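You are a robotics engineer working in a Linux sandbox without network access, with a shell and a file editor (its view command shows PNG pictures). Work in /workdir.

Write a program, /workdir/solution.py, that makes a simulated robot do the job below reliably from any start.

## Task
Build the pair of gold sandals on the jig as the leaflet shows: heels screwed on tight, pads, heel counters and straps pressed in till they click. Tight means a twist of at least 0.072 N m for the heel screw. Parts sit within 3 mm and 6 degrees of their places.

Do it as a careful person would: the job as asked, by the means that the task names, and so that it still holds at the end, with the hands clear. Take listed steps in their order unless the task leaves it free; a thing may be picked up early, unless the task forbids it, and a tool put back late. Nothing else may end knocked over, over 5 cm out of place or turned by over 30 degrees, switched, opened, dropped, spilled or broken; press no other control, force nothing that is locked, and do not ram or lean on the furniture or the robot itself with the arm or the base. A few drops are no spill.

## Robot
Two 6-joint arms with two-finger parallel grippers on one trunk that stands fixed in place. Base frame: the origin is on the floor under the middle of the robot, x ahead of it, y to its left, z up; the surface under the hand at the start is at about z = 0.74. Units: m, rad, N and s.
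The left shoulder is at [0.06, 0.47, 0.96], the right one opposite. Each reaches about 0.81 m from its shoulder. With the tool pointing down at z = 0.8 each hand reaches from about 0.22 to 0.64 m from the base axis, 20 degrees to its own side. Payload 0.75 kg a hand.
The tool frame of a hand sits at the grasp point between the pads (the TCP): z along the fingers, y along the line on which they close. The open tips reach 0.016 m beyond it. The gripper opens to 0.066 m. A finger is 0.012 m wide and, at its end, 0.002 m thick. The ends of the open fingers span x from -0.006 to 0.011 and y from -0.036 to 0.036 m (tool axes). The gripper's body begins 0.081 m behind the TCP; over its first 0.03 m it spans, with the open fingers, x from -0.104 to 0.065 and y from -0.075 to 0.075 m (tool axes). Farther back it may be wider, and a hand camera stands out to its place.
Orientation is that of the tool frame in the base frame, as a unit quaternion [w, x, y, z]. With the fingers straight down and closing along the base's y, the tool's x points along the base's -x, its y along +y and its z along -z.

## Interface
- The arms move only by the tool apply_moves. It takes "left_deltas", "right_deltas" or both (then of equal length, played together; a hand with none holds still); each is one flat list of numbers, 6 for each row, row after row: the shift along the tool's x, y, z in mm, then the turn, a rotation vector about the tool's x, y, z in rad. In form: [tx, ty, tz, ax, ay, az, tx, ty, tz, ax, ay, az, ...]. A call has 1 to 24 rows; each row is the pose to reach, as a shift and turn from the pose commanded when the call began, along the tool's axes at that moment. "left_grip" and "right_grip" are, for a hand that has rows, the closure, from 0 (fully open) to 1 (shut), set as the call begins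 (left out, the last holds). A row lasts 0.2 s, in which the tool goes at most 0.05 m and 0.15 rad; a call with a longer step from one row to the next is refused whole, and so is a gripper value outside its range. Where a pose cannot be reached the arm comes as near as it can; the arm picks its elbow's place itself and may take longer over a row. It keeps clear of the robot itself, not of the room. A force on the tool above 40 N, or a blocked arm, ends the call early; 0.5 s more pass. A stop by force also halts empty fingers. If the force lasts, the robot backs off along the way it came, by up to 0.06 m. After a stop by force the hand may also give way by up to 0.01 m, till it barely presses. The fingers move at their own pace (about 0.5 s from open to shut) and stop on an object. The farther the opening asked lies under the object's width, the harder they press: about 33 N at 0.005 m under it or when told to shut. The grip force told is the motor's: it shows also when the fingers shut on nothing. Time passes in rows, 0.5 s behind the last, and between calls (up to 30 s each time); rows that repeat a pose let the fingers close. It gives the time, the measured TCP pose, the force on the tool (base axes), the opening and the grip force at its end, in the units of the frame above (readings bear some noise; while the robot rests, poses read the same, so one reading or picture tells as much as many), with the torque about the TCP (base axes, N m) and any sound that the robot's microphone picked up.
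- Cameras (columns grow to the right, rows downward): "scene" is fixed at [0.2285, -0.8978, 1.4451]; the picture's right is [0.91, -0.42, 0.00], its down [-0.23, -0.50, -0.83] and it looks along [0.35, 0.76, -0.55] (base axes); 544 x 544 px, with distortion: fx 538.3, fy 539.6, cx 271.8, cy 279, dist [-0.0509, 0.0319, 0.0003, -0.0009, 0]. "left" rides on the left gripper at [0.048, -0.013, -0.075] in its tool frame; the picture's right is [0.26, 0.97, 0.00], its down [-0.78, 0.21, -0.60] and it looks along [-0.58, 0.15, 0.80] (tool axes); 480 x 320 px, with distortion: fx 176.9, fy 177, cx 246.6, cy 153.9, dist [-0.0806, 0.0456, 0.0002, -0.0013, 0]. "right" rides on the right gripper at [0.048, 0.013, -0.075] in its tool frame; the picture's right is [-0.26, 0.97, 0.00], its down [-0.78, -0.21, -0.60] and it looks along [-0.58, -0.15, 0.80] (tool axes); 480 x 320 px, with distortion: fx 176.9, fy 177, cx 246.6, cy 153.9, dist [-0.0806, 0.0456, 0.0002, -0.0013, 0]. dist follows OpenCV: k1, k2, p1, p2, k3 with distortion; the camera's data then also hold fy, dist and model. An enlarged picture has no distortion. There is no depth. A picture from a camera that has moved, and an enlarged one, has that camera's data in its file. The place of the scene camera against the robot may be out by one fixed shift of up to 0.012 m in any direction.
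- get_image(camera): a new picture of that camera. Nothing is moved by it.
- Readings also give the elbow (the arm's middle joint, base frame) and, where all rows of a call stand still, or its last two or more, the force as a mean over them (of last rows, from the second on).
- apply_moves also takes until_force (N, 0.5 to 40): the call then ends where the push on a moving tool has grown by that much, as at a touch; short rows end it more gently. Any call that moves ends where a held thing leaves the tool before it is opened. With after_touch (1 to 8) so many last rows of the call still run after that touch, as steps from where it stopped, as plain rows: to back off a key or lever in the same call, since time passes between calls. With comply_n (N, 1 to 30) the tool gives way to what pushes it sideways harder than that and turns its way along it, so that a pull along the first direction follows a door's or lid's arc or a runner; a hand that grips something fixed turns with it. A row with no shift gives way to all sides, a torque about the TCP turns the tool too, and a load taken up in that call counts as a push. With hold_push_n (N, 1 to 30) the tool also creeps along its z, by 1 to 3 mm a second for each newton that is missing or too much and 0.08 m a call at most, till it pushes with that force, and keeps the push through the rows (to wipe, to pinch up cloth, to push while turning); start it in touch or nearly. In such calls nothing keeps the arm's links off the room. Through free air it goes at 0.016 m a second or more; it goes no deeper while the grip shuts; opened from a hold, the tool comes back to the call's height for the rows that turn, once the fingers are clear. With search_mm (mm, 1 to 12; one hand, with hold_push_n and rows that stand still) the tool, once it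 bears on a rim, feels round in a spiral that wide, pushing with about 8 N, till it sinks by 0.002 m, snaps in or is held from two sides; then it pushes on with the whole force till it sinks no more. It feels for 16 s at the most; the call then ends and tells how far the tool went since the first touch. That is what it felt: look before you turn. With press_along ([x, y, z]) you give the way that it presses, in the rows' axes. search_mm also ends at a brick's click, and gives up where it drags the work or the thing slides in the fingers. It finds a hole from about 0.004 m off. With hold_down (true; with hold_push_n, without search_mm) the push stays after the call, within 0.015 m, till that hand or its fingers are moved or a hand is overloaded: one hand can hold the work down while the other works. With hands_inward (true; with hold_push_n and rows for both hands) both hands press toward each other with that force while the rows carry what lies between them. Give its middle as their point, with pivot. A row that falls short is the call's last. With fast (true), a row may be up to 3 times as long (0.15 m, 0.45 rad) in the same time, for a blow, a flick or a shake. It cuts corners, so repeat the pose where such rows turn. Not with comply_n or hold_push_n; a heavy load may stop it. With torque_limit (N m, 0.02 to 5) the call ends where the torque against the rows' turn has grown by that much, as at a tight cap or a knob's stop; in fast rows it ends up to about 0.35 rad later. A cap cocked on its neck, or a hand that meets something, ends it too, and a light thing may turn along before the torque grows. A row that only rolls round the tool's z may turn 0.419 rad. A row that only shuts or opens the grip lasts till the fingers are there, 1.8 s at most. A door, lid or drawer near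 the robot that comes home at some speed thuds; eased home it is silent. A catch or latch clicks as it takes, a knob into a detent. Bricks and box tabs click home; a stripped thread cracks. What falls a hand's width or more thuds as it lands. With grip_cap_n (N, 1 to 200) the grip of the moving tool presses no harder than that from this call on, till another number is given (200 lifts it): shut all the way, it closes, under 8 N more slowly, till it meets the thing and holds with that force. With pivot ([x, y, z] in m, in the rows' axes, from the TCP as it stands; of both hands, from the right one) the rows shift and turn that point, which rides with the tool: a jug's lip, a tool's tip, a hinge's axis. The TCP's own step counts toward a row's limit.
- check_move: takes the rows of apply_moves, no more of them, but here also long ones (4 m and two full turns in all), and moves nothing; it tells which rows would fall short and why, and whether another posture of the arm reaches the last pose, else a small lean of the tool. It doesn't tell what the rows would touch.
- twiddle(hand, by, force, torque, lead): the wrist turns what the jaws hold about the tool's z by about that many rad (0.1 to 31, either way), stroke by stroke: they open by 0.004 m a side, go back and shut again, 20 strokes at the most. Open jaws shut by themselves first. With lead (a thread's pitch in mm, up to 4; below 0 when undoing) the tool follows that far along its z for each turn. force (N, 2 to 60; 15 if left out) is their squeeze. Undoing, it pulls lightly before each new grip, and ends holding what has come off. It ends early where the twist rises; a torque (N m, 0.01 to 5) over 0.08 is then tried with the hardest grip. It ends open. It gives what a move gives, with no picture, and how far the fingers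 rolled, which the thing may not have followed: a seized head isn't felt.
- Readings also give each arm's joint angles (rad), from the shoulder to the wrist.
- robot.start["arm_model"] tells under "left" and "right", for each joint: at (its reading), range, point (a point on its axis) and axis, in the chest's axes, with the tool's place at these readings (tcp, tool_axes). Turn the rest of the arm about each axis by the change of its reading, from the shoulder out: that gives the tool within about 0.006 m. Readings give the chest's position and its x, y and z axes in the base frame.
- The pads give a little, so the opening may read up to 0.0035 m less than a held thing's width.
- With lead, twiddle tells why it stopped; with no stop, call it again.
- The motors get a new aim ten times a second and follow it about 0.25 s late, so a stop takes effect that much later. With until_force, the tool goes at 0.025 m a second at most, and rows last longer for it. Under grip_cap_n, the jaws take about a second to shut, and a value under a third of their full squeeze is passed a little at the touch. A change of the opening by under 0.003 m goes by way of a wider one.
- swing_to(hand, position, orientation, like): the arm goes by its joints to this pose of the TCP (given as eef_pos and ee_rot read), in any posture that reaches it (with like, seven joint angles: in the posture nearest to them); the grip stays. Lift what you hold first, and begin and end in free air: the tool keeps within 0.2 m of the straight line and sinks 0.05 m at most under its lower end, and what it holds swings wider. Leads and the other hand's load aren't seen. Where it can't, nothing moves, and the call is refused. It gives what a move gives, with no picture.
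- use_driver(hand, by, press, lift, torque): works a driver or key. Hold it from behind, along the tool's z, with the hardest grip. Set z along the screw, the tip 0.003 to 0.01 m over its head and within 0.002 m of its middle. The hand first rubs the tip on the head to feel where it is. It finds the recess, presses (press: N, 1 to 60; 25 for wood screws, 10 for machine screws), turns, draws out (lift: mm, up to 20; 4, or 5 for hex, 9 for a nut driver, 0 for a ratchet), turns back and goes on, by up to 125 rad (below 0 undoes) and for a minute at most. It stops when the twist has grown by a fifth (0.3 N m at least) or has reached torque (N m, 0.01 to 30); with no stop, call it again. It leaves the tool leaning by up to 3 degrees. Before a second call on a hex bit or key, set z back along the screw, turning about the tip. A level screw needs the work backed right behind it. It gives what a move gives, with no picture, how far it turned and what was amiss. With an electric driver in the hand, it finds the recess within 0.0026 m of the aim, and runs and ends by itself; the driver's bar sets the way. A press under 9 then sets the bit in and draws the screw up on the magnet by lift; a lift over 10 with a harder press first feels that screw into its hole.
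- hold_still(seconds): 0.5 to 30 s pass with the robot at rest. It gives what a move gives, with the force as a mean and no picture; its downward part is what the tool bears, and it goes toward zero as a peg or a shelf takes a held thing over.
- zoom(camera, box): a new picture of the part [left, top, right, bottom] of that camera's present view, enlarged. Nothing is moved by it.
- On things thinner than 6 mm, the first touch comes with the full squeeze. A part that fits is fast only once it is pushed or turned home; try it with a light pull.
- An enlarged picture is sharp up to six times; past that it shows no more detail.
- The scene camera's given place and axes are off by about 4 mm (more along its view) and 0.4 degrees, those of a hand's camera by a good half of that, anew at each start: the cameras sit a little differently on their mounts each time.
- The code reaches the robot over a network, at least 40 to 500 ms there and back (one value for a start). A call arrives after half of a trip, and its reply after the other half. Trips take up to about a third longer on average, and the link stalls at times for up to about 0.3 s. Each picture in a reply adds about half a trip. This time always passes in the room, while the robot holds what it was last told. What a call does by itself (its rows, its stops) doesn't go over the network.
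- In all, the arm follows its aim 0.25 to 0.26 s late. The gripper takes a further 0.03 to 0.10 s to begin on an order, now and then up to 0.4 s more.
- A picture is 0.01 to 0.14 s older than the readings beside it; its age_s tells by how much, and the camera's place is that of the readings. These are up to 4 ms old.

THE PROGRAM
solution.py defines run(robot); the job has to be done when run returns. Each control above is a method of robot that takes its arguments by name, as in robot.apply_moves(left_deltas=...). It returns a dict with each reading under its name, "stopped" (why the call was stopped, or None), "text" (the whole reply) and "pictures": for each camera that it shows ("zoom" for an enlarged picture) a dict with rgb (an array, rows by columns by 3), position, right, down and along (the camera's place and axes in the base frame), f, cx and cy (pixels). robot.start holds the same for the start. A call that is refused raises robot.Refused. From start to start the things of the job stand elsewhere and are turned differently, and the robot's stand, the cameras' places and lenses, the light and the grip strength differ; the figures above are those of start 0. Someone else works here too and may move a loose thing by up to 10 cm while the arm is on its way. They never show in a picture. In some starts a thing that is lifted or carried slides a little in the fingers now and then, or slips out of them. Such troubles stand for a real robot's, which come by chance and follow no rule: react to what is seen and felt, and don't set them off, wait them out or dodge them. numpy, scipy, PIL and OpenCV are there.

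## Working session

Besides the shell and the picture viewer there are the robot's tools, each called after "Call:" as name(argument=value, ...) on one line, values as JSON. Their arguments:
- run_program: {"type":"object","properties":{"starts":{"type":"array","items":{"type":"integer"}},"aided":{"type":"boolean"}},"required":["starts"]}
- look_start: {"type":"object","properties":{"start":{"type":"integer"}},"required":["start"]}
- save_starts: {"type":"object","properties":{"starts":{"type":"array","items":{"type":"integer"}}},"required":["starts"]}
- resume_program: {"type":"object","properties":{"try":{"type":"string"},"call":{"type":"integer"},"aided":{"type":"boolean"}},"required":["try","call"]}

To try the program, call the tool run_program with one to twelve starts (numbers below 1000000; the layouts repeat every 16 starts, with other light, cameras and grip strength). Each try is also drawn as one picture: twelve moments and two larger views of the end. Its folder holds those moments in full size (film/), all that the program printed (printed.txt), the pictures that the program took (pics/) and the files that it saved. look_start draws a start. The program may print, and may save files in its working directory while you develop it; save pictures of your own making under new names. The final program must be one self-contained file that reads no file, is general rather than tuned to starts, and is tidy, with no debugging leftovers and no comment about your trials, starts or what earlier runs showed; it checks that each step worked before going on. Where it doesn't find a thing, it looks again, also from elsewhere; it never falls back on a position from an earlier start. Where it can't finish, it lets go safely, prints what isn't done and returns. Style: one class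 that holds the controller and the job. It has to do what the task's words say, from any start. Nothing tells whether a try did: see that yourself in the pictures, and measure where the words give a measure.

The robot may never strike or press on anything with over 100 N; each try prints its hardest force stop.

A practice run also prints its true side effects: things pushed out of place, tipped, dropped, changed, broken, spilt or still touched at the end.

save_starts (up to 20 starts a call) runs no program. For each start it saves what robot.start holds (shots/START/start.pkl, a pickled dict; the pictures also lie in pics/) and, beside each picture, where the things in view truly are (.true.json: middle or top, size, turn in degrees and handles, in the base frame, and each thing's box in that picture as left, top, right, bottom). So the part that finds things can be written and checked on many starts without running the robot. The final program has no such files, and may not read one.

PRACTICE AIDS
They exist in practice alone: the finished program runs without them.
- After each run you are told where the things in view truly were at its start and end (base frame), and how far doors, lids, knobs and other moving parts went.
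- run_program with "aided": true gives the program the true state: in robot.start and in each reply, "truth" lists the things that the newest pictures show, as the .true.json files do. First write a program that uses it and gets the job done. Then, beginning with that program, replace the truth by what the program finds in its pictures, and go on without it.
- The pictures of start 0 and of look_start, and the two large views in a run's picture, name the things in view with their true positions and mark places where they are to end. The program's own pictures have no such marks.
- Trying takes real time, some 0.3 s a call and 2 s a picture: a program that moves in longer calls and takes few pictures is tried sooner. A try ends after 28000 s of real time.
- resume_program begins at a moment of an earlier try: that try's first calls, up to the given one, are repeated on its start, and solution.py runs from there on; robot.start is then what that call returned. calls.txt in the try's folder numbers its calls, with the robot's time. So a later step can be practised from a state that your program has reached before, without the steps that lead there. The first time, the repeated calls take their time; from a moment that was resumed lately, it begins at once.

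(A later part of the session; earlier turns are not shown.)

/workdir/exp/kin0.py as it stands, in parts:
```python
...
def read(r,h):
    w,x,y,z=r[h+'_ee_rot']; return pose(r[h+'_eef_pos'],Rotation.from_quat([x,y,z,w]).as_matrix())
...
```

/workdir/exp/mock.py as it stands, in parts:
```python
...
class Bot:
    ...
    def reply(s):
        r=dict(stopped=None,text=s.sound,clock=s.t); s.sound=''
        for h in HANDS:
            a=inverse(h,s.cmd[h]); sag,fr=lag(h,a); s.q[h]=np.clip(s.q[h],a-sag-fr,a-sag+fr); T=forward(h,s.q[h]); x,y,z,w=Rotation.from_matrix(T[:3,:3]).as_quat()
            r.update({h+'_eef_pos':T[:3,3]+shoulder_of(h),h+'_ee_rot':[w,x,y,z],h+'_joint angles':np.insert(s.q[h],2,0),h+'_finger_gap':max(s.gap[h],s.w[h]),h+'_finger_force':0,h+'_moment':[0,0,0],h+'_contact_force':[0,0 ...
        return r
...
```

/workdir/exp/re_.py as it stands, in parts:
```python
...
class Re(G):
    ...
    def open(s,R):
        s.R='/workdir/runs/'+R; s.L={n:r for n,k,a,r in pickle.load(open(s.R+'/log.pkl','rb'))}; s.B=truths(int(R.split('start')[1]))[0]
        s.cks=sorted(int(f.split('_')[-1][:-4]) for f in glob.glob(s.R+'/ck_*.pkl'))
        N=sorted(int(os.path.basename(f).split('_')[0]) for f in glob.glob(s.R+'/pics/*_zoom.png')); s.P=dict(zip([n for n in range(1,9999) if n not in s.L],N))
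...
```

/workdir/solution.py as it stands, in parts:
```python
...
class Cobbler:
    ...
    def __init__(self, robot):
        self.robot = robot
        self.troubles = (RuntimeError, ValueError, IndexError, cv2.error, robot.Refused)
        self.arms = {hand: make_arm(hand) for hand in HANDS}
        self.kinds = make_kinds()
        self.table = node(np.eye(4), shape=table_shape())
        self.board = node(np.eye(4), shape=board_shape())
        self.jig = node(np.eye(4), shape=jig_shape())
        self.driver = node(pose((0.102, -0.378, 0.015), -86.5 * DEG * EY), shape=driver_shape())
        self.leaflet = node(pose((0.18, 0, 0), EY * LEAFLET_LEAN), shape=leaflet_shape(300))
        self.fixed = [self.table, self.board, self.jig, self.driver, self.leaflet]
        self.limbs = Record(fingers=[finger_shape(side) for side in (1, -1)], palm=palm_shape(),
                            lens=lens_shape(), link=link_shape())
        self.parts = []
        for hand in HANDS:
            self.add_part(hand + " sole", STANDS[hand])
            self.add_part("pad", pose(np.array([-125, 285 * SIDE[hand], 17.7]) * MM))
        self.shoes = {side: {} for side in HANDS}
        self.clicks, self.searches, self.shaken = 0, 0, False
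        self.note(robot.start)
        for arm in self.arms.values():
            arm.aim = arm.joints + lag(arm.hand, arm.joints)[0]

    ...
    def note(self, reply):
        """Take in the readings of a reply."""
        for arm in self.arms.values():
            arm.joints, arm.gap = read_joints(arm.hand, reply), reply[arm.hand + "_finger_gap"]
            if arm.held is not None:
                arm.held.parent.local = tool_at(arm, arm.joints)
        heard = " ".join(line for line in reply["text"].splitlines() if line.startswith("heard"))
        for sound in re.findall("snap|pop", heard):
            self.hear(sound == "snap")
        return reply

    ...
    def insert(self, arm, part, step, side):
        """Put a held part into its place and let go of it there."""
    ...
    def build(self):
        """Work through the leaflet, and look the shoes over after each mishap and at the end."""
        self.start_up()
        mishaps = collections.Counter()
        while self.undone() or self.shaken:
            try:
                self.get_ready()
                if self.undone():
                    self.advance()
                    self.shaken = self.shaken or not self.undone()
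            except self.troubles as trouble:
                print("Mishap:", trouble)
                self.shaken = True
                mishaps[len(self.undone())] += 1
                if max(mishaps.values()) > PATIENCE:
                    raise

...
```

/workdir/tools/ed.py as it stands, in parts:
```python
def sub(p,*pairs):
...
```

```bash
cd /workdir; env | grep -i -E "omp|blas|thread"; nproc; python - <<'E'
import sys; sys.path.insert(0,'tools')
from ed import sub
t=open('src/a_geom.py').read()
open('src/a_geom.py','w').write('''"""Builds the pair of sandals on the jig, step by step as the leaflet shows.

Models of the kit are fitted to the hand cameras' pictures: first to calibrate the arms, then to find
the parts, to line each up with its place and to check it there. Poses are 4 x 4 matrices in the frame
of the kit's board: origin on the table under its middle, x away from the robot, y to the left.
"""
'''+t)
sub('j','''        heard = " ".join(''','''        self.clock = reply["clock"]
        heard = " ".join(''','self.clicks, self.searches, self.shaken = 0, 0, False','self.clock, self.clicks, self.searches, self.shaken = 0.0, 0, 0, False')
sub('m','print("Mishap:", trouble)','print("Mishap at %.0f s: %s" % (self.clock, trouble))')
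E
python tools/build.py final; python tools/unused.py; python -c "
import runpy; d=runpy.run_path('solution.py'); print(d['run'])"; cp -r src tmp/src_065; cp solution.py tmp/final_065.py; sed -n '/def take_head/,/def stroke/p' solution.py
```

```text
2
unused ['__init__']
attrs {None}
lines 2688 long []
<function run at 0x7f885fa73240>
    def take_head(self, arm, axes, screw, height):
        """Shut the fingers on a screw's head, with their tips at a height or on the sole. Tells whether they hold it.

        They press down, lest the thread drag the heel round, and a little along their own lean,
        lest they tip the shoe.
        """
        self.settle(arm, self.on_screw(arm, axes, screw, OVER_HEAD), (2, 2.5), SPINDLE, 2)
        tool = self.on_screw(arm, axes, screw, height)
        if height:
            self.creep(arm, tool, SPINDLE, 0.5 * MM, 0.5 * MM)
            self.settle(arm, tool, (1.6, 1.1), SPINDLE, 3)
        else:
            screw.floor += np.clip(self.creep(arm, tool, SPINDLE, 2 * MM, -4 * MM), -3 * MM, 2 * MM)
        across, along, _ = self.miss(arm, tool, SPINDLE)[:3] * (1, 1, 0) @ tool[:3, :3]
        if abs(across) > 2 * MM or abs(along) > 3 * MM:
            return False
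        centred = arm.joints + small_move(arm, self.miss(arm, tool, SPINDLE) * (1, 1, 0, 0, 0, 0), SPINDLE)
        way = 1.3 * axes[:, 2] * (1, 1, 0) + 0.04 * EX - EZ
        if not height:
            self.follow(arm, [centred], 0.004, force=8 * way, point=apply(tool, SPINDLE))
        self.grip(arm, 0)
        self.follow(arm, [centred], 0.004, force=13 * way, point=apply(tool, SPINDLE))
        return 6 * MM < arm.gap < 11 * MM

    def stroke(self, arm, axes, screw, height):
```

```bash
cd /workdir; python - <<'E'
import dis,builtins,runpy
d=runpy.run_path('solution.py'); c=compile(open('solution.py').read(),'s','exec')
def walk(c):
    for i in dis.get_instructions(c):
        if i.opname=='LOAD_GLOBAL' and i.argval not in d and not hasattr(builtins,i.argval): print('undefined',i.argval,c.co_name)
    for k in c.co_consts:
        if hasattr(k,'co_code'): walk(k)
walk(c)
E
diff solution.py exp/built.py | cut -c1-110; free -m | head -2; df -h /workdir | tail -1
```

```text
1476a1477
>     print("      alike %.2f" % np.corrcoef([cross[radius < 24] for cross in crosses])[0, 1])  # DEV
2521a2523
>         print("      off %.1f %.1f" % (across / MM, along / MM))  # DEV
2566a2569
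>         print("      lean %.0f" % (math.acos(min(-axes[2, 2], 1)) / DEG), arm.hand)  # DEV
2573a2577
>             print("      %.1f %s %.1f z 0 0 0 y %.2f" % (screw.turned, "PF"[int(clear)], 8 * (by > 0), screw
2666a2671
>                 self.mishap()  # DEV
               total        used        free      shared  buff/cache   available
Mem:            3984         427        3191          13         661        3557
/dev/vda        252G   11G   71G  14% /
```

Call:
run_program(starts=[100,101,102,103,104,105,106,107,108,109,110,111])

```text
start 100: the program ran to its end; ended at 2269 s after 1651 calls; force stops 0; side effects: none; picture: runs/065_start100/film.png
truly, at the start (base frame, m): block heel middle [0.509, 0.355, 0.765], turned -74.0 degrees; left sandal sole middle [0.455, 0.07, 0.775], turned -90.0 degrees; block heel middle [0.523, 0.173, 0.774], turned -39.0 degrees; right sandal sole middle [0.455, -0.29, 0.775], turned -90.0 degrees; heel screw middle [0.296, 0.021, 0.758], turned -4.0 degrees; heel pad middle [0.315, 0.175, 0.761], turned -90.0 degrees; heel counter middle [0.33, 0.336, 0.764], turned 120.0 degrees; wide strap middle [0.661, 0.195, 0.764], turned -150.0 degrees; bow strap middle [0.289, 0.117, 0.769], turned -107.0 degrees; heel pad middle [0.315, -0.395, 0.761], turned -90.0 degrees; heel counter middle [0.385, -0.416, 0.775], turned 123.0 degrees; wide strap middle [0.599, -0.472, 0.773], turned -91.0 degrees; bow strap middle [0.521, -0.418, 0.769], turned -96.0 degrees; sandal jig middle [0.455, -0.11, 0.756], turned -90.0 degrees; sandal kit board middle [0.44, -0.11, 0.767], turned -90.0 degrees
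truly, at the end (base frame, m): block heel middle [0.363, -0.055, 0.782], turned -89.0 degrees; left sandal sole middle [0.456, -0.055, 0.783], turned -90.0 degrees; block heel middle [0.363, -0.165, 0.782], turned -88.0 degrees; right sandal sole middle [0.456, -0.165, 0.783], turned -90.0 degrees; heel screw middle [0.365, -0.165, 0.804], turned -105.0 degrees; heel pad middle [0.365, -0.055, 0.814], turned -108.0 degrees; heel counter middle [0.357, -0.055, 0.828], turned -90.0 degrees; wide strap middle [0.489, -0.055, 0.783], turned 90.0 degrees; bow strap middle [0.533, -0.055, 0.779], turned -90.0 degrees; heel pad middle [0.365, -0.164, 0.814], turned -63.0 degrees; heel counter middle [0.357, -0.164, 0.828], turned -90.0 degrees; wide strap middle [0.489, -0.165, 0.783], turned -90.0 degrees; bow strap middle [0.533, -0.165, 0.779], turned -90.0 degrees; cross screwdriver middle [0.44, -0.488, 0.764], turned 0.0 degrees
Mishap at 1470 s: the pad has not clicked in
Mishap at 1519 s: the pad has not clicked in
Mishap at 1567 s: the pad has not clicked in
Mishap at 1619 s: the pad has not clicked in
Mishap at 1661 s: the pad has not clicked in
Mishap at 1714 s: the pad has not clicked in

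start 101: the program ran to its end; ended at 2444 s after 1643 calls; force stops 0; side effects: none; picture: runs/065_start101/film.png
truly, at the start (base frame, m): block heel middle [0.635, 0.361, 0.765], turned 98.0 degrees; left sandal sole middle [0.555, 0.07, 0.775], turned -90.0 degrees; block heel middle [0.431, 0.237, 0.774], turned -65.0 degrees; right sandal sole middle [0.555, -0.29, 0.775], turned -90.0 degrees; heel screw middle [0.609, 0.296, 0.758], turned -1.0 degrees; heel pad middle [0.415, 0.175, 0.761], turned -90.0 degrees; heel counter middle [0.687, 0.162, 0.77], turned -90.0 degrees; wide strap middle [0.759, 0.269, 0.764], turned -158.0 degrees; bow strap middle [0.448, 0.332, 0.76], turned 29.0 degrees; heel screw middle [0.578, 0.288, 0.758], turned -132.0 degrees; heel pad middle [0.415, -0.395, 0.761], turned -90.0 degrees; heel counter middle [0.768, -0.39, 0.76], turned 62.0 degrees; wide strap middle [0.547, -0.407, 0.773], turned 64.0 degrees; bow strap middle [0.66, -0.395, 0.771], turned -90.0 degrees; sandal kit board middle [0.54, -0.11, 0.767], turned -90.0 degrees; sandal jig middle [0.555, -0.11, 0.756], turned -90.0 degrees
truly, at the end (base frame, m): block heel middle [0.463, -0.165, 0.782], turned -90.0 degrees; left sandal sole middle [0.555, -0.055, 0.783], turned -89.0 degrees; block heel middle [0.462, -0.055, 0.782], turned -90.0 degrees; right sandal sole middle [0.556, -0.165, 0.783], turned -90.0 degrees; heel pad middle [0.464, -0.055, 0.814], turned -58.0 degrees; heel counter middle [0.456, -0.055, 0.828], turned -90.0 degrees; wide strap middle [0.588, -0.054, 0.783], turned 91.0 degrees; bow strap middle [0.632, -0.054, 0.779], turned -89.0 degrees; heel pad middle [0.465, -0.165, 0.814], turned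 -75.0 degrees; heel counter middle [0.457, -0.165, 0.828], turned -90.0 degrees; wide strap middle [0.589, -0.165, 0.783], turned -90.0 degrees; bow strap middle [0.633, -0.165, 0.779], turned -90.0 degrees; cross screwdriver middle [0.54, -0.488, 0.764], turned 0.0 degrees
Mishap at 682 s: no way to bring the screw to its place

start 102: the program ran to its end; ended at 2197 s after 1651 calls; force stops 1, the hardest at 40 N; side effects: none; picture: runs/065_start102/film.png
truly, at the start (base frame, m): block heel middle [0.339, 0.504, 0.765], turned -179.0 degrees; left sandal sole middle [0.405, 0.22, 0.775], turned -90.0 degrees; block heel middle [0.482, 0.546, 0.765], turned -64.0 degrees; right sandal sole middle [0.405, -0.14, 0.775], turned -90.0 degrees; heel screw middle [0.266, 0.382, 0.758], turned -14.0 degrees; heel pad middle [0.265, 0.325, 0.761], turned -90.0 degrees; heel counter middle [0.565, 0.546, 0.76], turned -173.0 degrees; wide strap middle [0.362, 0.415, 0.773], turned 53.0 degrees; bow strap middle [0.51, 0.379, 0.769], turned 127.0 degrees; heel screw middle [0.395, 0.349, 0.758], turned 162.0 degrees; heel pad middle [0.265, -0.245, 0.761], turned -90.0 degrees; heel counter middle [0.582, -0.271, 0.761], turned 153.0 degrees; wide strap middle [0.445, -0.257, 0.773], turned 158.0 degrees; bow strap middle [0.347, -0.296, 0.769], turned -178.0 degrees; sandal jig middle [0.405, 0.04, 0.756], turned -90.0 degrees; sandal kit board middle [0.39, 0.04, 0.767], turned -90.0 degrees
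truly, at the end (base frame, m): block heel middle [0.313, -0.015, 0.782], turned -88.0 degrees; left sandal sole middle [0.406, 0.095, 0.783], turned -91.0 degrees; block heel middle [0.313, 0.096, 0.782], turned -90.0 degrees; right sandal sole middle [0.406, -0.015, 0.783], turned -90.0 degrees; heel screw middle [0.315, 0.096, 0.804], turned -130.0 degrees; heel pad middle [0.315, 0.096, 0.814], turned -121.0 degrees; heel counter middle [0.307, 0.096, 0.828], turned -90.0 degrees; wide strap middle [0.439, 0.094, 0.783], turned -91.0 degrees; bow strap middle [0.483, 0.094, 0.779], turned 89.0 degrees; heel pad middle [0.315, -0.014, 0.814], turned -81.0 degrees; heel counter middle [0.307, -0.015, 0.828], turned -90.0 degrees; wide strap middle [0.439, -0.015, 0.783], turned -90.0 degrees; bow strap middle [0.483, -0.015, 0.779], turned -91.0 degrees; cross screwdriver middle [0.39, -0.338, 0.764], turned 0.0 degrees
Mishap at 1285 s: stopped in row 2 (left hand): the force on the tool passed its limit at 40 N (the readings are from after the stop); the commanded pose is now the measured one
Mishap at 1948 s: the bow is not where it was

start 103: the program ran to its end; ended at 2358 s after 1518 calls; force stops 0; side effects: none; picture: runs/065_start103/film.png
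truly, at the start (base frame, m): block heel middle [0.716, 0.207, 0.765], turned -155.0 degrees; left sandal sole middle [0.455, 0.07, 0.775], turned -90.0 degrees; block heel middle [0.394, 0.42, 0.765], turned 56.0 degrees; right sandal sole middle [0.455, -0.29, 0.775], turned -90.0 degrees; heel screw middle [0.59, 0.277, 0.758], turned 160.0 degrees; heel pad middle [0.315, 0.175, 0.761], turned -90.0 degrees; heel counter middle [0.648, 0.164, 0.761], turned -109.0 degrees; wide strap middle [0.327, 0.292, 0.773], turned -157.0 degrees; bow strap middle [0.346, 0.233, 0.769], turned 157.0 degrees; heel screw middle [0.533, 0.414, 0.749], turned -156.0 degrees; heel pad middle [0.315, -0.395, 0.761], turned -90.0 degrees; heel counter middle [0.293, -0.317, 0.77], turned 88.0 degrees; wide strap middle [0.635, -0.441, 0.751], turned -103.0 degrees; bow strap middle [0.488, -0.417, 0.77], turned 57.0 degrees; sandal jig middle [0.455, -0.11, 0.756], turned -90.0 degrees; sandal kit board middle [0.44, -0.11, 0.767], turned -90.0 degrees
truly, at the end (base frame, m): block heel middle [0.363, -0.165, 0.782], turned -90.0 degrees; left sandal sole middle [0.455, -0.054, 0.783], turned -90.0 degrees; block heel middle [0.362, -0.055, 0.782], turned -88.0 degrees; right sandal sole middle [0.456, -0.165, 0.783], turned -90.0 degrees; heel pad middle [0.364, -0.054, 0.814], turned -62.0 degrees; heel counter middle [0.356, -0.054, 0.828], turned -90.0 degrees; wide strap middle [0.488, -0.054, 0.783], turned -90.0 degrees; bow strap middle [0.532, -0.054, 0.779], turned -90.0 degrees; heel pad middle [0.365, -0.165, 0.814], turned -60.0 degrees; heel counter middle [0.357, -0.165, 0.828], turned -90.0 degrees; wide strap middle [0.489, -0.165, 0.783], turned 90.0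 degrees; bow strap middle [0.533, -0.165, 0.779], turned -91.0 degrees; cross screwdriver middle [0.44, -0.488, 0.764], turned 0.0 degrees
Mishap at 1961 s: the left arm fell short

start 104: the program ran to its end; ended at 2347 s after 1560 calls; force stops 0; side effects: none; picture: runs/065_start104/film.png
truly, at the start (base frame, m): block heel middle [0.509, 0.329, 0.774], turned 80.0 degrees; left sandal sole middle [0.505, 0.12, 0.775], turned -90.0 degrees; block heel middle [0.715, 0.194, 0.761], turned 141.0 degrees; right sandal sole middle [0.505, -0.24, 0.775], turned -90.0 degrees; heel screw middle [0.296, 0.099, 0.749], turned -47.0 degrees; heel pad middle [0.365, 0.225, 0.761], turned -90.0 degrees; heel counter middle [0.55, 0.212, 0.774], turned -36.0 degrees; wide strap middle [0.698, 0.352, 0.748], turned -126.0 degrees; bow strap middle [0.412, 0.336, 0.769], turned 49.0 degrees; heel screw middle [0.472, 0.385, 0.749], turned -125.0 degrees; heel pad middle [0.365, -0.345, 0.761], turned -90.0 degrees; heel counter middle [0.334, -0.429, 0.77], turned -113.0 degrees; wide strap middle [0.549, -0.366, 0.774], turned 5.0 degrees; bow strap middle [0.661, -0.451, 0.753], turned -178.0 degrees; sandal kit board middle [0.49, -0.06, 0.767], turned -90.0 degrees; sandal jig middle [0.505, -0.06, 0.756], turned -90.0 degrees
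truly, at the end (base frame, m): block heel middle [0.412, -0.006, 0.782], turned -89.0 degrees; left sandal sole middle [0.505, -0.005, 0.783], turned -90.0 degrees; block heel middle [0.413, -0.116, 0.782], turned -90.0 degrees; right sandal sole middle [0.506, -0.116, 0.783], turned -90.0 degrees; heel pad middle [0.414, -0.006, 0.814], turned -122.0 degrees; heel counter middle [0.406, -0.006, 0.828], turned -89.0 degrees; wide strap middle [0.538, -0.005, 0.783], turned 90.0 degrees; bow strap middle [0.583, -0.116, 0.779], turned -90.0 degrees; heel pad middle [0.414, -0.116, 0.814], turned -60.0 degrees; heel counter middle [0.406, -0.115, 0.828], turned -90.0 degrees; wide strap middle [0.539, -0.116, 0.783], turned 90.0 degrees; bow strap middle [0.582, -0.005, 0.779], turned -90.0 degrees; cross screwdriver middle [0.49, -0.438, 0.764], turned 0.0 degrees
Mishap at 1945 s: a part has slipped out of the fingers
Mishap at 1946 s: stopped in row 1 (left hand): the held thing left the tool; the commanded pose is now the measured one
Mishap at 2055 s: the fingers missed the bow
Mishap at 2158 s: the fingers missed the bow
Mishap at 2193 s: the left arm fell short

start 105: the program ran to its end; ended at 2448 s after 1615 calls; force stops 0; side effects: none; picture: runs/065_start105/film.png
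truly, at the start (base frame, m): block heel middle [0.59, 0.418, 0.76], turned 179.0 degrees; left sandal sole middle [0.455, 0.12, 0.775], turned -90.0 degrees; block heel middle [0.682, 0.217, 0.765], turned 72.0 degrees; right sandal sole middle [0.455, -0.24, 0.775], turned -90.0 degrees; heel screw middle [0.3, 0.156, 0.758], turned 115.0 degrees; heel pad middle [0.315, 0.225, 0.761], turned -90.0 degrees; heel counter middle [0.359, 0.44, 0.76], turned -147.0 degrees; wide strap middle [0.538, 0.21, 0.76], turned -61.0 degrees; bow strap middle [0.531, 0.401, 0.76], turned 86.0 degrees; heel pad middle [0.315, -0.345, 0.761], turned -90.0 degrees; heel counter middle [0.583, -0.418, 0.77], turned -94.0 degrees; wide strap middle [0.48, -0.345, 0.775], turned -90.0 degrees; bow strap middle [0.609, -0.365, 0.753], turned 11.0 degrees; sandal jig middle [0.455, -0.06, 0.756], turned -90.0 degrees; sandal kit board middle [0.44, -0.06, 0.767], turned -90.0 degrees; cross screwdriver middle [0.44, -0.438, 0.764], turned 0.0 degrees
truly, at the end (base frame, m): block heel middle [0.363, -0.115, 0.782], turned -89.0 degrees; left sandal sole middle [0.455, -0.006, 0.783], turned -91.0 degrees; block heel middle [0.363, -0.005, 0.782], turned -89.0 degrees; right sandal sole middle [0.456, -0.115, 0.783], turned -90.0 degrees; heel pad middle [0.364, -0.004, 0.814], turned -106.0 degrees; heel counter middle [0.356, -0.004, 0.828], turned -91.0 degrees; wide strap middle [0.488, -0.006, 0.783], turned -91.0 degrees; bow strap middle [0.532, -0.007, 0.779], turned -91.0 degrees; heel pad middle [0.365, -0.114, 0.814], turned -76.0 degrees; heel counter middle [0.357, -0.114, 0.828], turned -90.0 degrees; wide strap middle [0.489, -0.115, 0.783], turned -90.0 degrees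; bow strap middle [0.533, -0.115, 0.779], turned 90.0 degrees; cross screwdriver middle [0.44, -0.438, 0.764], turned 0.0 degrees

start 106: the program ran to its end; ended at 2472 s after 1475 calls; force stops 0; side effects: none; picture: runs/065_start106/film.png
truly, at the start (base frame, m): block heel middle [0.637, 0.228, 0.765], turned -137.0 degrees; left sandal sole middle [0.405, 0.12, 0.775], turned -90.0 degrees; block heel middle [0.438, 0.407, 0.765], turned -25.0 degrees; right sandal sole middle [0.405, -0.24, 0.775], turned -90.0 degrees; heel screw middle [0.298, 0.355, 0.758], turned -122.0 degrees; heel pad middle [0.265, 0.225, 0.761], turned -90.0 degrees; heel counter middle [0.343, 0.388, 0.76], turned 41.0 degrees; wide strap middle [0.548, 0.352, 0.753], turned 93.0 degrees; bow strap middle [0.592, 0.323, 0.747], turned 93.0 degrees; heel screw middle [0.383, 0.242, 0.758], turned -37.0 degrees; heel pad middle [0.265, -0.345, 0.761], turned -90.0 degrees; heel counter middle [0.34, -0.345, 0.775], turned -90.0 degrees; wide strap middle [0.429, -0.372, 0.773], turned -158.0 degrees; bow strap middle [0.621, -0.421, 0.747], turned 47.0 degrees; sandal jig middle [0.405, -0.06, 0.756], turned -90.0 degrees; sandal kit board middle [0.39, -0.06, 0.767], turned -90.0 degrees
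truly, at the end (base frame, m): block heel middle [0.314, -0.115, 0.782], turned -90.0 degrees; left sandal sole middle [0.406, -0.005, 0.783], turned -90.0 degrees; block heel middle [0.313, -0.005, 0.782], turned -90.0 degrees; right sandal sole middle [0.407, -0.114, 0.783], turned -90.0 degrees; heel screw middle [0.315, -0.005, 0.804], turned 105.0 degrees; heel pad middle [0.315, -0.005, 0.814], turned -104.0 degrees; heel counter middle [0.307, -0.005, 0.828], turned -90.0 degrees; wide strap middle [0.439, -0.005, 0.783], turned -90.0 degrees; bow strap middle [0.484, -0.115, 0.779], turned -90.0 degrees; heel screw middle [0.316, -0.115, 0.804], turned -126.0 degrees; heel pad middle [0.316, -0.114, 0.814], turned -59.0 degrees; heel counter middle [0.308, -0.114, 0.828], turned -90.0 degrees; wide strap middle [0.44, -0.115, 0.783], turned -90.0 degrees; bow strap middle [0.483, -0.005, 0.779], turned 90.0 degrees; cross screwdriver middle [0.391, -0.438, 0.764], turned 0.0 degrees

start 107: the program ran to its end; ended at 2423 s after 1570 calls; force stops 0; side effects: none; picture: runs/065_start107/film.png
truly, at the start (base frame, m): block heel middle [0.412, 0.444, 0.765], turned -4.0 degrees; left sandal sole middle [0.505, 0.12, 0.775], turned -90.0 degrees; block heel middle [0.718, 0.243, 0.761], turned 45.0 degrees; right sandal sole middle [0.505, -0.24, 0.775], turned -90.0 degrees; heel screw middle [0.409, 0.181, 0.758], turned -120.0 degrees; heel pad middle [0.365, 0.225, 0.761], turned -90.0 degrees; heel counter middle [0.388, 0.314, 0.77], turned -60.0 degrees; wide strap middle [0.651, 0.401, 0.764], turned -80.0 degrees; bow strap middle [0.322, 0.266, 0.755], turned 91.0 degrees; heel screw middle [0.302, 0.113, 0.749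], turned -92.0 degrees; heel pad middle [0.365, -0.345, 0.761], turned -90.0 degrees; heel counter middle [0.464, -0.352, 0.775], turned -86.0 degrees; wide strap middle [0.627, -0.338, 0.773], turned -79.0 degrees; bow strap middle [0.694, -0.35, 0.76], turned -54.0 degrees; sandal kit board middle [0.49, -0.06, 0.767], turned -90.0 degrees; sandal jig middle [0.505, -0.06, 0.756], turned -90.0 degrees
truly, at the end (base frame, m): block heel middle [0.413, -0.006, 0.782], turned -93.0 degrees; left sandal sole middle [0.506, -0.006, 0.783], turned -90.0 degrees; block heel middle [0.414, -0.115, 0.782], turned -89.0 degrees; right sandal sole middle [0.507, -0.115, 0.783], turned -90.0 degrees; heel pad middle [0.415, -0.006, 0.814], turned -103.0 degrees; heel counter middle [0.407, -0.006, 0.828], turned -90.0 degrees; wide strap middle [0.539, -0.005, 0.783], turned -89.0 degrees; bow strap middle [0.583, -0.005, 0.779], turned -90.0 degrees; heel pad middle [0.416, -0.115, 0.814], turned -60.0 degrees; heel counter middle [0.408, -0.115, 0.828], turned -90.0 degrees; wide strap middle [0.54, -0.116, 0.783], turned -91.0 degrees; bow strap middle [0.584, -0.116, 0.779], turned -90.0 degrees; cross screwdriver middle [0.49, -0.438, 0.764], turned 0.0 degrees
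Mishap at 1673 s: the pad is not seen where it should be

start 108: the program ran to its end; ended at 2482 s after 1665 calls; force stops 0; side effects: none; picture: runs/065_start108/film.png
truly, at the start (base frame, m): block heel middle [0.408, 0.523, 0.765], turned -102.0 degrees; left sandal sole middle [0.505, 0.22, 0.775], turned -90.0 degrees; block heel middle [0.491, 0.504, 0.76], turned -157.0 degrees; right sandal sole middle [0.505, -0.14, 0.775], turned -90.0 degrees; heel pad middle [0.365, 0.325, 0.761], turned -90.0 degrees; heel counter middle [0.385, 0.389, 0.77], turned 150.0 degrees; wide strap middle [0.554, 0.32, 0.773], turned -88.0 degrees; bow strap middle [0.695, 0.362, 0.76], turned 166.0 degrees; heel pad middle [0.365, -0.245, 0.761], turned -90.0 degrees; heel counter middle [0.503, -0.256, 0.77], turned 105.0 degrees; wide strap middle [0.671, -0.329, 0.755], turned -20.0 degrees; bow strap middle [0.647, -0.232, 0.756], turned -23.0 degrees; sandal kit board middle [0.49, 0.04, 0.767], turned -90.0 degrees; sandal jig middle [0.505, 0.04, 0.756], turned -90.0 degrees; red heater lead middle [0.64, 0.62, 0.743]
truly, at the end (base frame, m): block heel middle [0.412, 0.095, 0.782], turned -88.0 degrees; left sandal sole middle [0.505, 0.096, 0.783], turned -89.0 degrees; block heel middle [0.412, -0.015, 0.782], turned -89.0 degrees; right sandal sole middle [0.505, -0.015, 0.783], turned -91.0 degrees; heel pad middle [0.414, 0.095, 0.814], turned -105.0 degrees; heel counter middle [0.406, 0.095, 0.828], turned -89.0 degrees; wide strap middle [0.538, 0.096, 0.783], turned -90.0 degrees; bow strap middle [0.582, -0.016, 0.779], turned 90.0 degrees; heel pad middle [0.414, -0.014, 0.814], turned -78.0 degrees; heel counter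 middle [0.406, -0.014, 0.828], turned -91.0 degrees; wide strap middle [0.538, -0.016, 0.783], turned 89.0 degrees; bow strap middle [0.582, 0.097, 0.779], turned -89.0 degrees
Mishap at 374 s: the heel is not where it was
Mishap at 1300 s: the screw does not go in

start 109: the program ran to its end; ended at 5810 s after 3375 calls; force stops 0; side effects: none; picture: runs/065_start109/film.png
truly, at the start (base frame, m): block heel middle [0.677, 0.341, 0.765], turned 48.0 degrees; left sandal sole middle [0.455, 0.17, 0.775], turned -90.0 degrees; block heel middle [0.641, 0.478, 0.765], turned -146.0 degrees; right sandal sole middle [0.455, -0.19, 0.775], turned -90.0 degrees; heel screw middle [0.384, 0.227, 0.758], turned 52.0 degrees; heel pad middle [0.315, 0.275, 0.761], turned -90.0 degrees; heel counter middle [0.449, 0.361, 0.77], turned 114.0 degrees; wide strap middle [0.359, 0.467, 0.764], turned -139.0 degrees; bow strap middle [0.635, 0.261, 0.76], turned -111.0 degrees; heel screw middle [0.29, 0.325, 0.758], turned -150.0 degrees; heel pad middle [0.315, -0.295, 0.761], turned -90.0 degrees; heel counter middle [0.39, -0.295, 0.775], turned -90.0 degrees; wide strap middle [0.48, -0.295, 0.775], turned -90.0 degrees; bow strap middle [0.632, -0.328, 0.76], turned -110.0 degrees; sandal jig middle [0.455, -0.01, 0.756], turned -90.0 degrees; sandal kit board middle [0.44, -0.01, 0.767], turned -90.0 degrees
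truly, at the end (base frame, m): block heel middle [0.364, -0.064, 0.782], turned -90.0 degrees; left sandal sole middle [0.457, 0.045, 0.783], turned -91.0 degrees; block heel middle [0.364, 0.046, 0.782], turned -91.0 degrees; right sandal sole middle [0.457, -0.065, 0.783], turned -91.0 degrees; heel pad middle [0.316, 0.275, 0.761], turned -90.0 degrees; heel counter middle [0.45, 0.361, 0.77], turned 114.0 degrees; wide strap middle [0.359, 0.467, 0.764], turned -139.0 degrees; bow strap middle [0.635, 0.261, 0.76], turned -111.0 degrees; heel screw middle [0.366, 0.046, 0.804], turned 61.0 degrees; heel pad middle [0.316, -0.295, 0.761], turned -90.0 degrees; heel counter middle [0.39, -0.295, 0.775], turned -90.0 degrees; wide strap middle [0.481, -0.295, 0.775], turned -90.0 degrees; bow strap middle [0.632, -0.328, 0.76], turned -110.0 degrees; cross screwdriver middle [0.441, -0.388, 0.764], turned 0.0 degrees
Mishap at 1504 s: the screw is not seen where it should be
Mishap at 1717 s: the screw is not seen where it should be
Mishap at 1857 s: the screw is not seen where it should be
Mishap at 2046 s: the screw is not seen where it should be
Mishap at 2835 s: the screw does not get tight
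Mishap at 3103 s: the screw is not seen where it should be
Mishap at 3752 s: the screw is not seen where it should be
Mishap at 3896 s: the screw is not seen where it should be
Mishap at 4042 s: the screw is not seen where it should be
Mishap at 4161 s: the screw is not seen where it should be
Mishap at 4272 s: the screw is not seen where it should be
Mishap at 4471 s: the screw is not seen where it should be
Mishap at 4667 s: the screw is not seen where it should be
Mishap at 4780 s: the screw is not seen where it should be
Mishap at 4892 s: the screw is not seen where it should be
Mishap at 5002 s: the screw is not seen where it should be
Mishap at 5799 s: the screw is not seen where it should be
Giving up: the screw is not seen where it should be
Not done: screw of the left sandal
Not done: pad of the left and the right sandal
Not done: counter of the left and the right sandal
Not done: wide of the left and the right sandal
Not done: bow of the left and the right sandal

start 110: the program ran to its end; ended at 2107 s after 1465 calls; force stops 0; side effects: none; picture: runs/065_start110/film.png
truly, at the start (base frame, m): block heel middle [0.474, 0.218, 0.774], turned 41.0 degrees; left sandal sole middle [0.405, 0.12, 0.775], turned -90.0 degrees; block heel middle [0.524, 0.403, 0.765], turned -49.0 degrees; right sandal sole middle [0.405, -0.24, 0.775], turned -90.0 degrees; heel pad middle [0.265, 0.225, 0.761], turned -90.0 degrees; heel counter middle [0.412, 0.402, 0.76], turned 93.0 degrees; wide strap middle [0.211, 0.157, 0.754], turned 55.0 degrees; bow strap middle [0.295, 0.305, 0.769], turned -78.0 degrees; heel pad middle [0.265, -0.345, 0.761], turned -90.0 degrees; heel counter middle [0.243, -0.249, 0.77], turned 116.0 degrees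; wide strap middle [0.435, -0.357, 0.773], turned -6.0 degrees; bow strap middle [0.589, -0.399, 0.747], turned 173.0 degrees; sandal jig middle [0.405, -0.06, 0.756], turned -90.0 degrees; sandal kit board middle [0.39, -0.06, 0.767], turned -90.0 degrees; sandal leaflet middle [0.703, -0.076, 0.873], turned -87.0 degrees; cross screwdriver middle [0.39, -0.438, 0.764], turned 0.0 degrees
truly, at the end (base frame, m): block heel middle [0.313, -0.116, 0.782], turned -93.0 degrees; left sandal sole middle [0.406, -0.006, 0.783], turned -91.0 degrees; block heel middle [0.313, -0.005, 0.782], turned -90.0 degrees; right sandal sole middle [0.406, -0.116, 0.783], turned -90.0 degrees; heel pad middle [0.315, -0.005, 0.814], turned -91.0 degrees; heel counter middle [0.307, -0.005, 0.828], turned -91.0 degrees; wide strap middle [0.439, -0.006, 0.783], turned 89.0 degrees; bow strap middle [0.483, -0.007, 0.779], turned 89.0 degrees; heel pad middle [0.315, -0.116, 0.814], turned -60.0 degrees; heel counter middle [0.307, -0.116, 0.828], turned -90.0 degrees; wide strap middle [0.439, -0.116, 0.783], turned 90.0 degrees; bow strap middle [0.483, -0.116, 0.779], turned 90.0 degrees; cross screwdriver middle [0.39, -0.438, 0.764], turned 0.0 degrees

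start 111: the program ran to its end; ended at 3045 s after 1641 calls; force stops 0; side effects: none; picture: runs/065_start111/film.png
truly, at the start (base frame, m): block heel middle [0.466, 0.318, 0.774], turned -45.0 degrees; left sandal sole middle [0.555, 0.12, 0.775], turned -90.0 degrees; block heel middle [0.511, 0.434, 0.765], turned -163.0 degrees; right sandal sole middle [0.555, -0.24, 0.775], turned -90.0 degrees; heel pad middle [0.415, 0.225, 0.761], turned -90.0 degrees; heel counter middle [0.615, 0.299, 0.77], turned 103.0 degrees; wide strap middle [0.676, 0.41, 0.764], turned 161.0 degrees; bow strap middle [0.621, 0.191, 0.769], turned 5.0 degrees; heel screw middle [0.388, 0.001, 0.758], turned 131.0 degrees; heel pad middle [0.415, -0.345, 0.761], turned -90.0 degrees; heel counter middle [0.49, -0.345, 0.775], turned -90.0 degrees; wide strap middle [0.542, -0.33, 0.757], turned 82.0 degrees; bow strap middle [0.647, -0.374, 0.77], turned 1.0 degrees; sandal kit board middle [0.54, -0.06, 0.767], turned -90.0 degrees; sandal jig middle [0.555, -0.06, 0.756], turned -90.0 degrees; white probe lead middle [0.69, 0.619, 0.743]
truly, at the end (base frame, m): block heel middle [0.463, -0.115, 0.782], turned -86.0 degrees; left sandal sole middle [0.555, -0.006, 0.783], turned -91.0 degrees; block heel middle [0.463, -0.005, 0.782], turned -92.0 degrees; right sandal sole middle [0.555, -0.114, 0.783], turned -90.0 degrees; heel pad middle [0.464, -0.005, 0.814], turned -145.0 degrees; heel counter middle [0.456, -0.005, 0.828], turned -91.0 degrees; wide strap middle [0.588, -0.114, 0.783], turned 90.0 degrees; bow strap middle [0.632, -0.007, 0.779], turned -90.0 degrees; heel pad middle [0.464, -0.115, 0.814], turned -56.0 degrees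; heel counter middle [0.456, -0.115, 0.828], turned -90.0 degrees; wide strap middle [0.588, -0.006, 0.783], turned -91.0 degrees; bow strap middle [0.632, -0.114, 0.779], turned -90.0 degrees; cross screwdriver middle [0.54, -0.438, 0.764], turned 0.0 degrees
Mishap at 569 s: stopped in row 8 (left hand): the held thing left the tool; the commanded pose is now the measured one
Mishap at 2165 s: the right arm fell short
Mishap at 2254 s: the counter is not where it was
Mishap at 2290 s: the counter is not where it was
Mishap at 2453 s: the fingers missed the wide
```

```bash
cd /workdir; cmp solution.py tmp/final_065.py && echo same; wc solution.py; ls runs/065_start109 runs/065_start109/film; ls runs/065_start109/pics | wc -l; cat runs/065_start109/printed.txt | tail -40
```

```text
same
  2688  17491 138128 solution.py
runs/065_start109:
calls.txt
film
film.png
pics
printed.txt
solution.py

runs/065_start109/film:
00_0s.png
01_90s.png
02_211s.png
03_555s.png
04_955s.png
05_1454s.png
06_1989s.png
07_2726s.png
08_3356s.png
09_4129s.png
10_4824s.png
11_5810s.png
2490
Mishap at 1504 s: the screw is not seen where it should be
Mishap at 1717 s: the screw is not seen where it should be
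Mishap at 1857 s: the screw is not seen where it should be
Mishap at 2046 s: the screw is not seen where it should be
Mishap at 2835 s: the screw does not get tight
Mishap at 3103 s: the screw is not seen where it should be
Mishap at 3752 s: the screw is not seen where it should be
Mishap at 3896 s: the screw is not seen where it should be
Mishap at 4042 s: the screw is not seen where it should be
Mishap at 4161 s: the screw is not seen where it should be
Mishap at 4272 s: the screw is not seen where it should be
Mishap at 4471 s: the screw is not seen where it should be
Mishap at 4667 s: the screw is not seen where it should be
Mishap at 4780 s: the screw is not seen where it should be
Mishap at 4892 s: the screw is not seen where it should be
Mishap at 5002 s: the screw is not seen where it should be
Mishap at 5799 s: the screw is not seen where it should be
Giving up: the screw is not seen where it should be
Not done: screw of the left sandal
Not done: pad of the left and the right sandal
Not done: counter of the left and the right sandal
Not done: wide of the left and the right sandal
Not done: bow of the left and the right sandal
```

```bash
cd /workdir; grep -n "def " solution.py | head -200; grep -n "SEEN" solution.py
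```

```text
34:def unit(v):
39:def rot(vector):
43:def rotvec(matrix):
47:def pose(position=(0, 0, 0), turn=None):
57:def inv(frame):
61:def apply(frame, points):
65:def shifted(frame, shift):
69:def nudged(frame, step):
74:def offset(frame, origin):
79:def apart(a, b):
84:def skew(v):
94:def loft(rings, paint, caps=None, crease=40):
123:def level(outline, z):
127:def circle(x, y, radius, sides=16):
133:def rounded(x, y, length, width, radius, steps=4):
143:def slab(outline, low, high, paint, top=None):
148:def box(low, high, paint):
153:def turned(x, y, profile, paint, sides=16, crease=40):
158:def hole(x, y, z, radius):
162:def mesh(*pieces):
196:def scatter(shape, count):
205:def node(local, parent=None, shape=None, **more):
210:def world(frame):
214:def lineage(frame):
218:def hang(frame, parent):
223:def among(thing, things):
227:def cast(eye, rays, bodies):
267:def table_shape():
273:def board_shape():
287:def jig_shape():
304:def sole_profile():
318:def sole_shape(side):
334:def heel_shape():
344:def screw_shape():
349:def pad_shape():
353:def pegs(x, y):
358:def mirrored(values, knots=None):
364:def counter_wall(along, up):
372:def counter_shape():
383:def arch(kind, along):
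392:def strap_shape(kind):
415:def finger_shape(side, sections=FINGER, caps=None):
421:def palm_shape():
426:def lens_shape():
430:def link_shape():
434:def driver_shape():
444:def leaflet_shape(half):
471:def tones(rgb):
477:def misfit(tone, paint):
482:def likeness(tone, paint):
486:def make_view(picture, camera, blinds=()):
501:def project(view, points):
507:def sight(view, pixels):
514:def framed(view, pixels, margin=0):
518:def lookup(image, pixels):
527:def pixel_grid(view, step):
531:def balance(view, bodies):
543:def outline(view, body, bodies, spacing):
573:def find_edges(trace, reach, choices=4):
602:def edge_errors(trace, blur):
618:def spread(position, angle):
624:def loose(frame, information, about=None):
630:def levers(frame, points, pull):
636:def fit(views, targets, bodies, free, reaches=(10, 4)):
676:def paint_maps(view, paints, blur):
685:def search_pose(view, points, paints, pivot, sigma, rounds=12, crowd=360):
724:def chain(hand, joints):
738:def forward(hand, joints):
742:def jacobian(hand, joints):
747:def inverse(hand, tools):
765:def leeway(joints):
770:def lag(hand, joints):
790:def read_joints(hand, reply):
801:def shoulder_of(hand):
805:def tool_at(arm, joints):
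810:def joints_for(arm, tools):
815:def small_move(arm, step, point):
824:def leaning(arm, joints, force, point):
831:def mount_of(arm):
835:def calibrate(arm):
859:def finger_balls():
880:def hand_balls(gap):
885:def carried(frames, balls):
891:def link_balls(arm, joints):
897:def arm_balls(arm, joints):
907:def lowest(balls):
911:def off_trunk(arm, balls):
916:def skinned(shape):
924:def room(balls, bodies, enough):
942:def between(balls, others, smallest=4 * MM):
952:def around(count):
956:def heading(angle):
960:def facing(z, y):
966:def attitudes(fold):
980:def pinch(middle, line, width, opening, past, cost=0.0, aside=(0,)):
988:def skewed(middle, line, axis, width, depth, spare, past, cost, angles):
997:def pinches(kind, side=1):
1047:def holds(tools, widths, openings, costs):
1053:def hands_on(grasps, gaps, back=0.0):
1058:def grasps_for(shape, ways):
1073:def central(grasps, lead):
1078:def pokes(top):
1085:def strain(arm, tools):
1093:def overdrawn(spare, margin):
1098:def effort(arm, grasps, frames, bodies):
1113:def assorted(grasps, cost, count, within=0.35):
1122:def alike(grasps, tool, within=0.35):
1126:def jostling(given, grasps, cost):
1138:def meeting(giver, given, taker, taken, bodies):
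1168:def ramp(value, low, high):
1172:def surprise(view, bodies):
1178:    def enlarged(image):
1207:def ground(points):
1213:def support(points, bodies):
1219:def sunk(part):
1225:def poll(views, bodies, low, high):
1249:def peaks(score, least, spacing):
1255:def lumps(votes, bodies):
1272:def specks(votes, radius):
1284:def likely_poses(views, maps, kind, point, count):
1338:def distinct(kind, middles, turns, cost, count):
1349:def strange_edges(view, bodies):
1364:def edge_poses(views, bodies, kind, point, count):
1375:    def cost_of(middles, turns, blur):
1405:def trial(views, maps, bodies, kind, frame, reaches=(14, 7, 4), turn=20):
1425:def upside_down(views, pad):
1437:def recognise(views, bodies, kinds, point, guesses=()):
1442:    def best(parts):
1462:def head_patch(view, screw):
1468:def unturned(before, after):
1480:def find_leaflet(views, bodies):
1534:def make_arm(hand):
1540:def make_kind(name, shape, fold, seat, lead, entry, proud=0.0, side=1, top=None):
1552:def make_kinds():
1564:def rolled(arm):
1569:def idle(arm):
1573:def dropped(arm):
1578:def middle_of(part):
1582:def resting(part):
1590:    def __init__(self, robot):
1613:    def add_part(self, name, frame):
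1623:    def bodies(self, *but):
1628:    def known(self, *but):
1631:    def other(self, arm):
1636:    def note(self, reply):
1648:    def hear(self, click):
1657:    def send(self, arm, aims, gap=None):
1668:    def play(self, arm, rows, gap=None):
1680:    def roll(self, arm, to):
1687:    def swing(self, arm, joints):
1696:    def follow(self, arm, path, pace, gap=None, force=None, point=None):
1720:    def line(self, arm, start, goal):
1726:    def glide(self, arm, goal, pace=0.01, gap=None):
1729:    def settle(self, arm, goal, within, point=TIP, tries=12):
1744:    def nudge(self, arm, step, point):
1747:    def miss(self, arm, goal, point):
1751:    def grip(self, arm, gap):
1754:    def push(self, arm, force, point):
1761:    def creep(self, arm, goal, point, gate, depth):
1786:    def clearance(self, arm, balls, enough):
1792:    def raised(self, arm, joints, height):
1800:    def route(self, arm, goal):
1817:    def travel(self, arm, goal, gap=None):
1827:    def park(self, arm):
1832:    def approach(self, arm, before, goal, gap=None):
1840:    def back_off(self, arm, distance=0.045):
1848:    def blinds(self, arm, joints):
1859:    def snap(self, arm, point=None, radius=0.0):
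1878:    def lock_on(self, view, pivot, sigma):
1888:    def find_board(self):
1907:    def landmarks(self):
1910:    def survey(self, arm):
1924:    def look_from(self, arm, point, azimuth, height, distance):
1932:    def scan(self, arm, stops):
1944:    def viewpoint(self, arm, points, liking, subject=None):
1977:    def inspect(self, point, radius, count, subject=None, seen=()):
1982:        def liking(towards, distance):
1996:    def free_arms(self, point):
2004:    def watch(self, arm, points, subject):
2009:        def liking(towards, distance):
2018:    def measure(self, views, part, doubt=(3, 6), marks=(), reaches=(16, 8, 4)):
2030:    def glance(self, arms, part):
2035:    def missing(self):
2040:    def guesses(self, point, kinds):
2048:    def examine(self, point, kinds):
2058:    def comb(self, views, low, high):
2077:    def search_bench(self):
2092:    def find_again(self, part):
2099:    def look_over(self, side):
2111:    def goal_costs(self, arm, part, grasps, goal):
2124:    def plan(self, part, goal):
2146:        def consider(cost, run):
2173:    def holder(self, part):
2176:    def present_grasp(self, arm):
2179:    def seat(self, step, side):
2187:    def spare(self, step):
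2193:    def choose(self, step, sides):
2209:    def attach(self, arm, part):
2213:    def detach(self, arm):
2217:    def close_in(self, arm, part, grasp):
1165:SEEN, RECOGNISED = 0.55, 0.67
2025:        if share < SEEN:
2104:            sole.in_doubt = self.measure(views, sole, (3, 3), [self.jig], (24, 14, 8, 4)) < SEEN
2222:        if self.measure(self.glance([arm], part), part, (1.5, 1.5) if giver else ((1.5, 1.5, 0.4), 1.5)) < SEEN:
2255:                if found.share < SEEN:
2345:        if self.measure(views, part, doubt, self.marks(step, side)) < SEEN:
```

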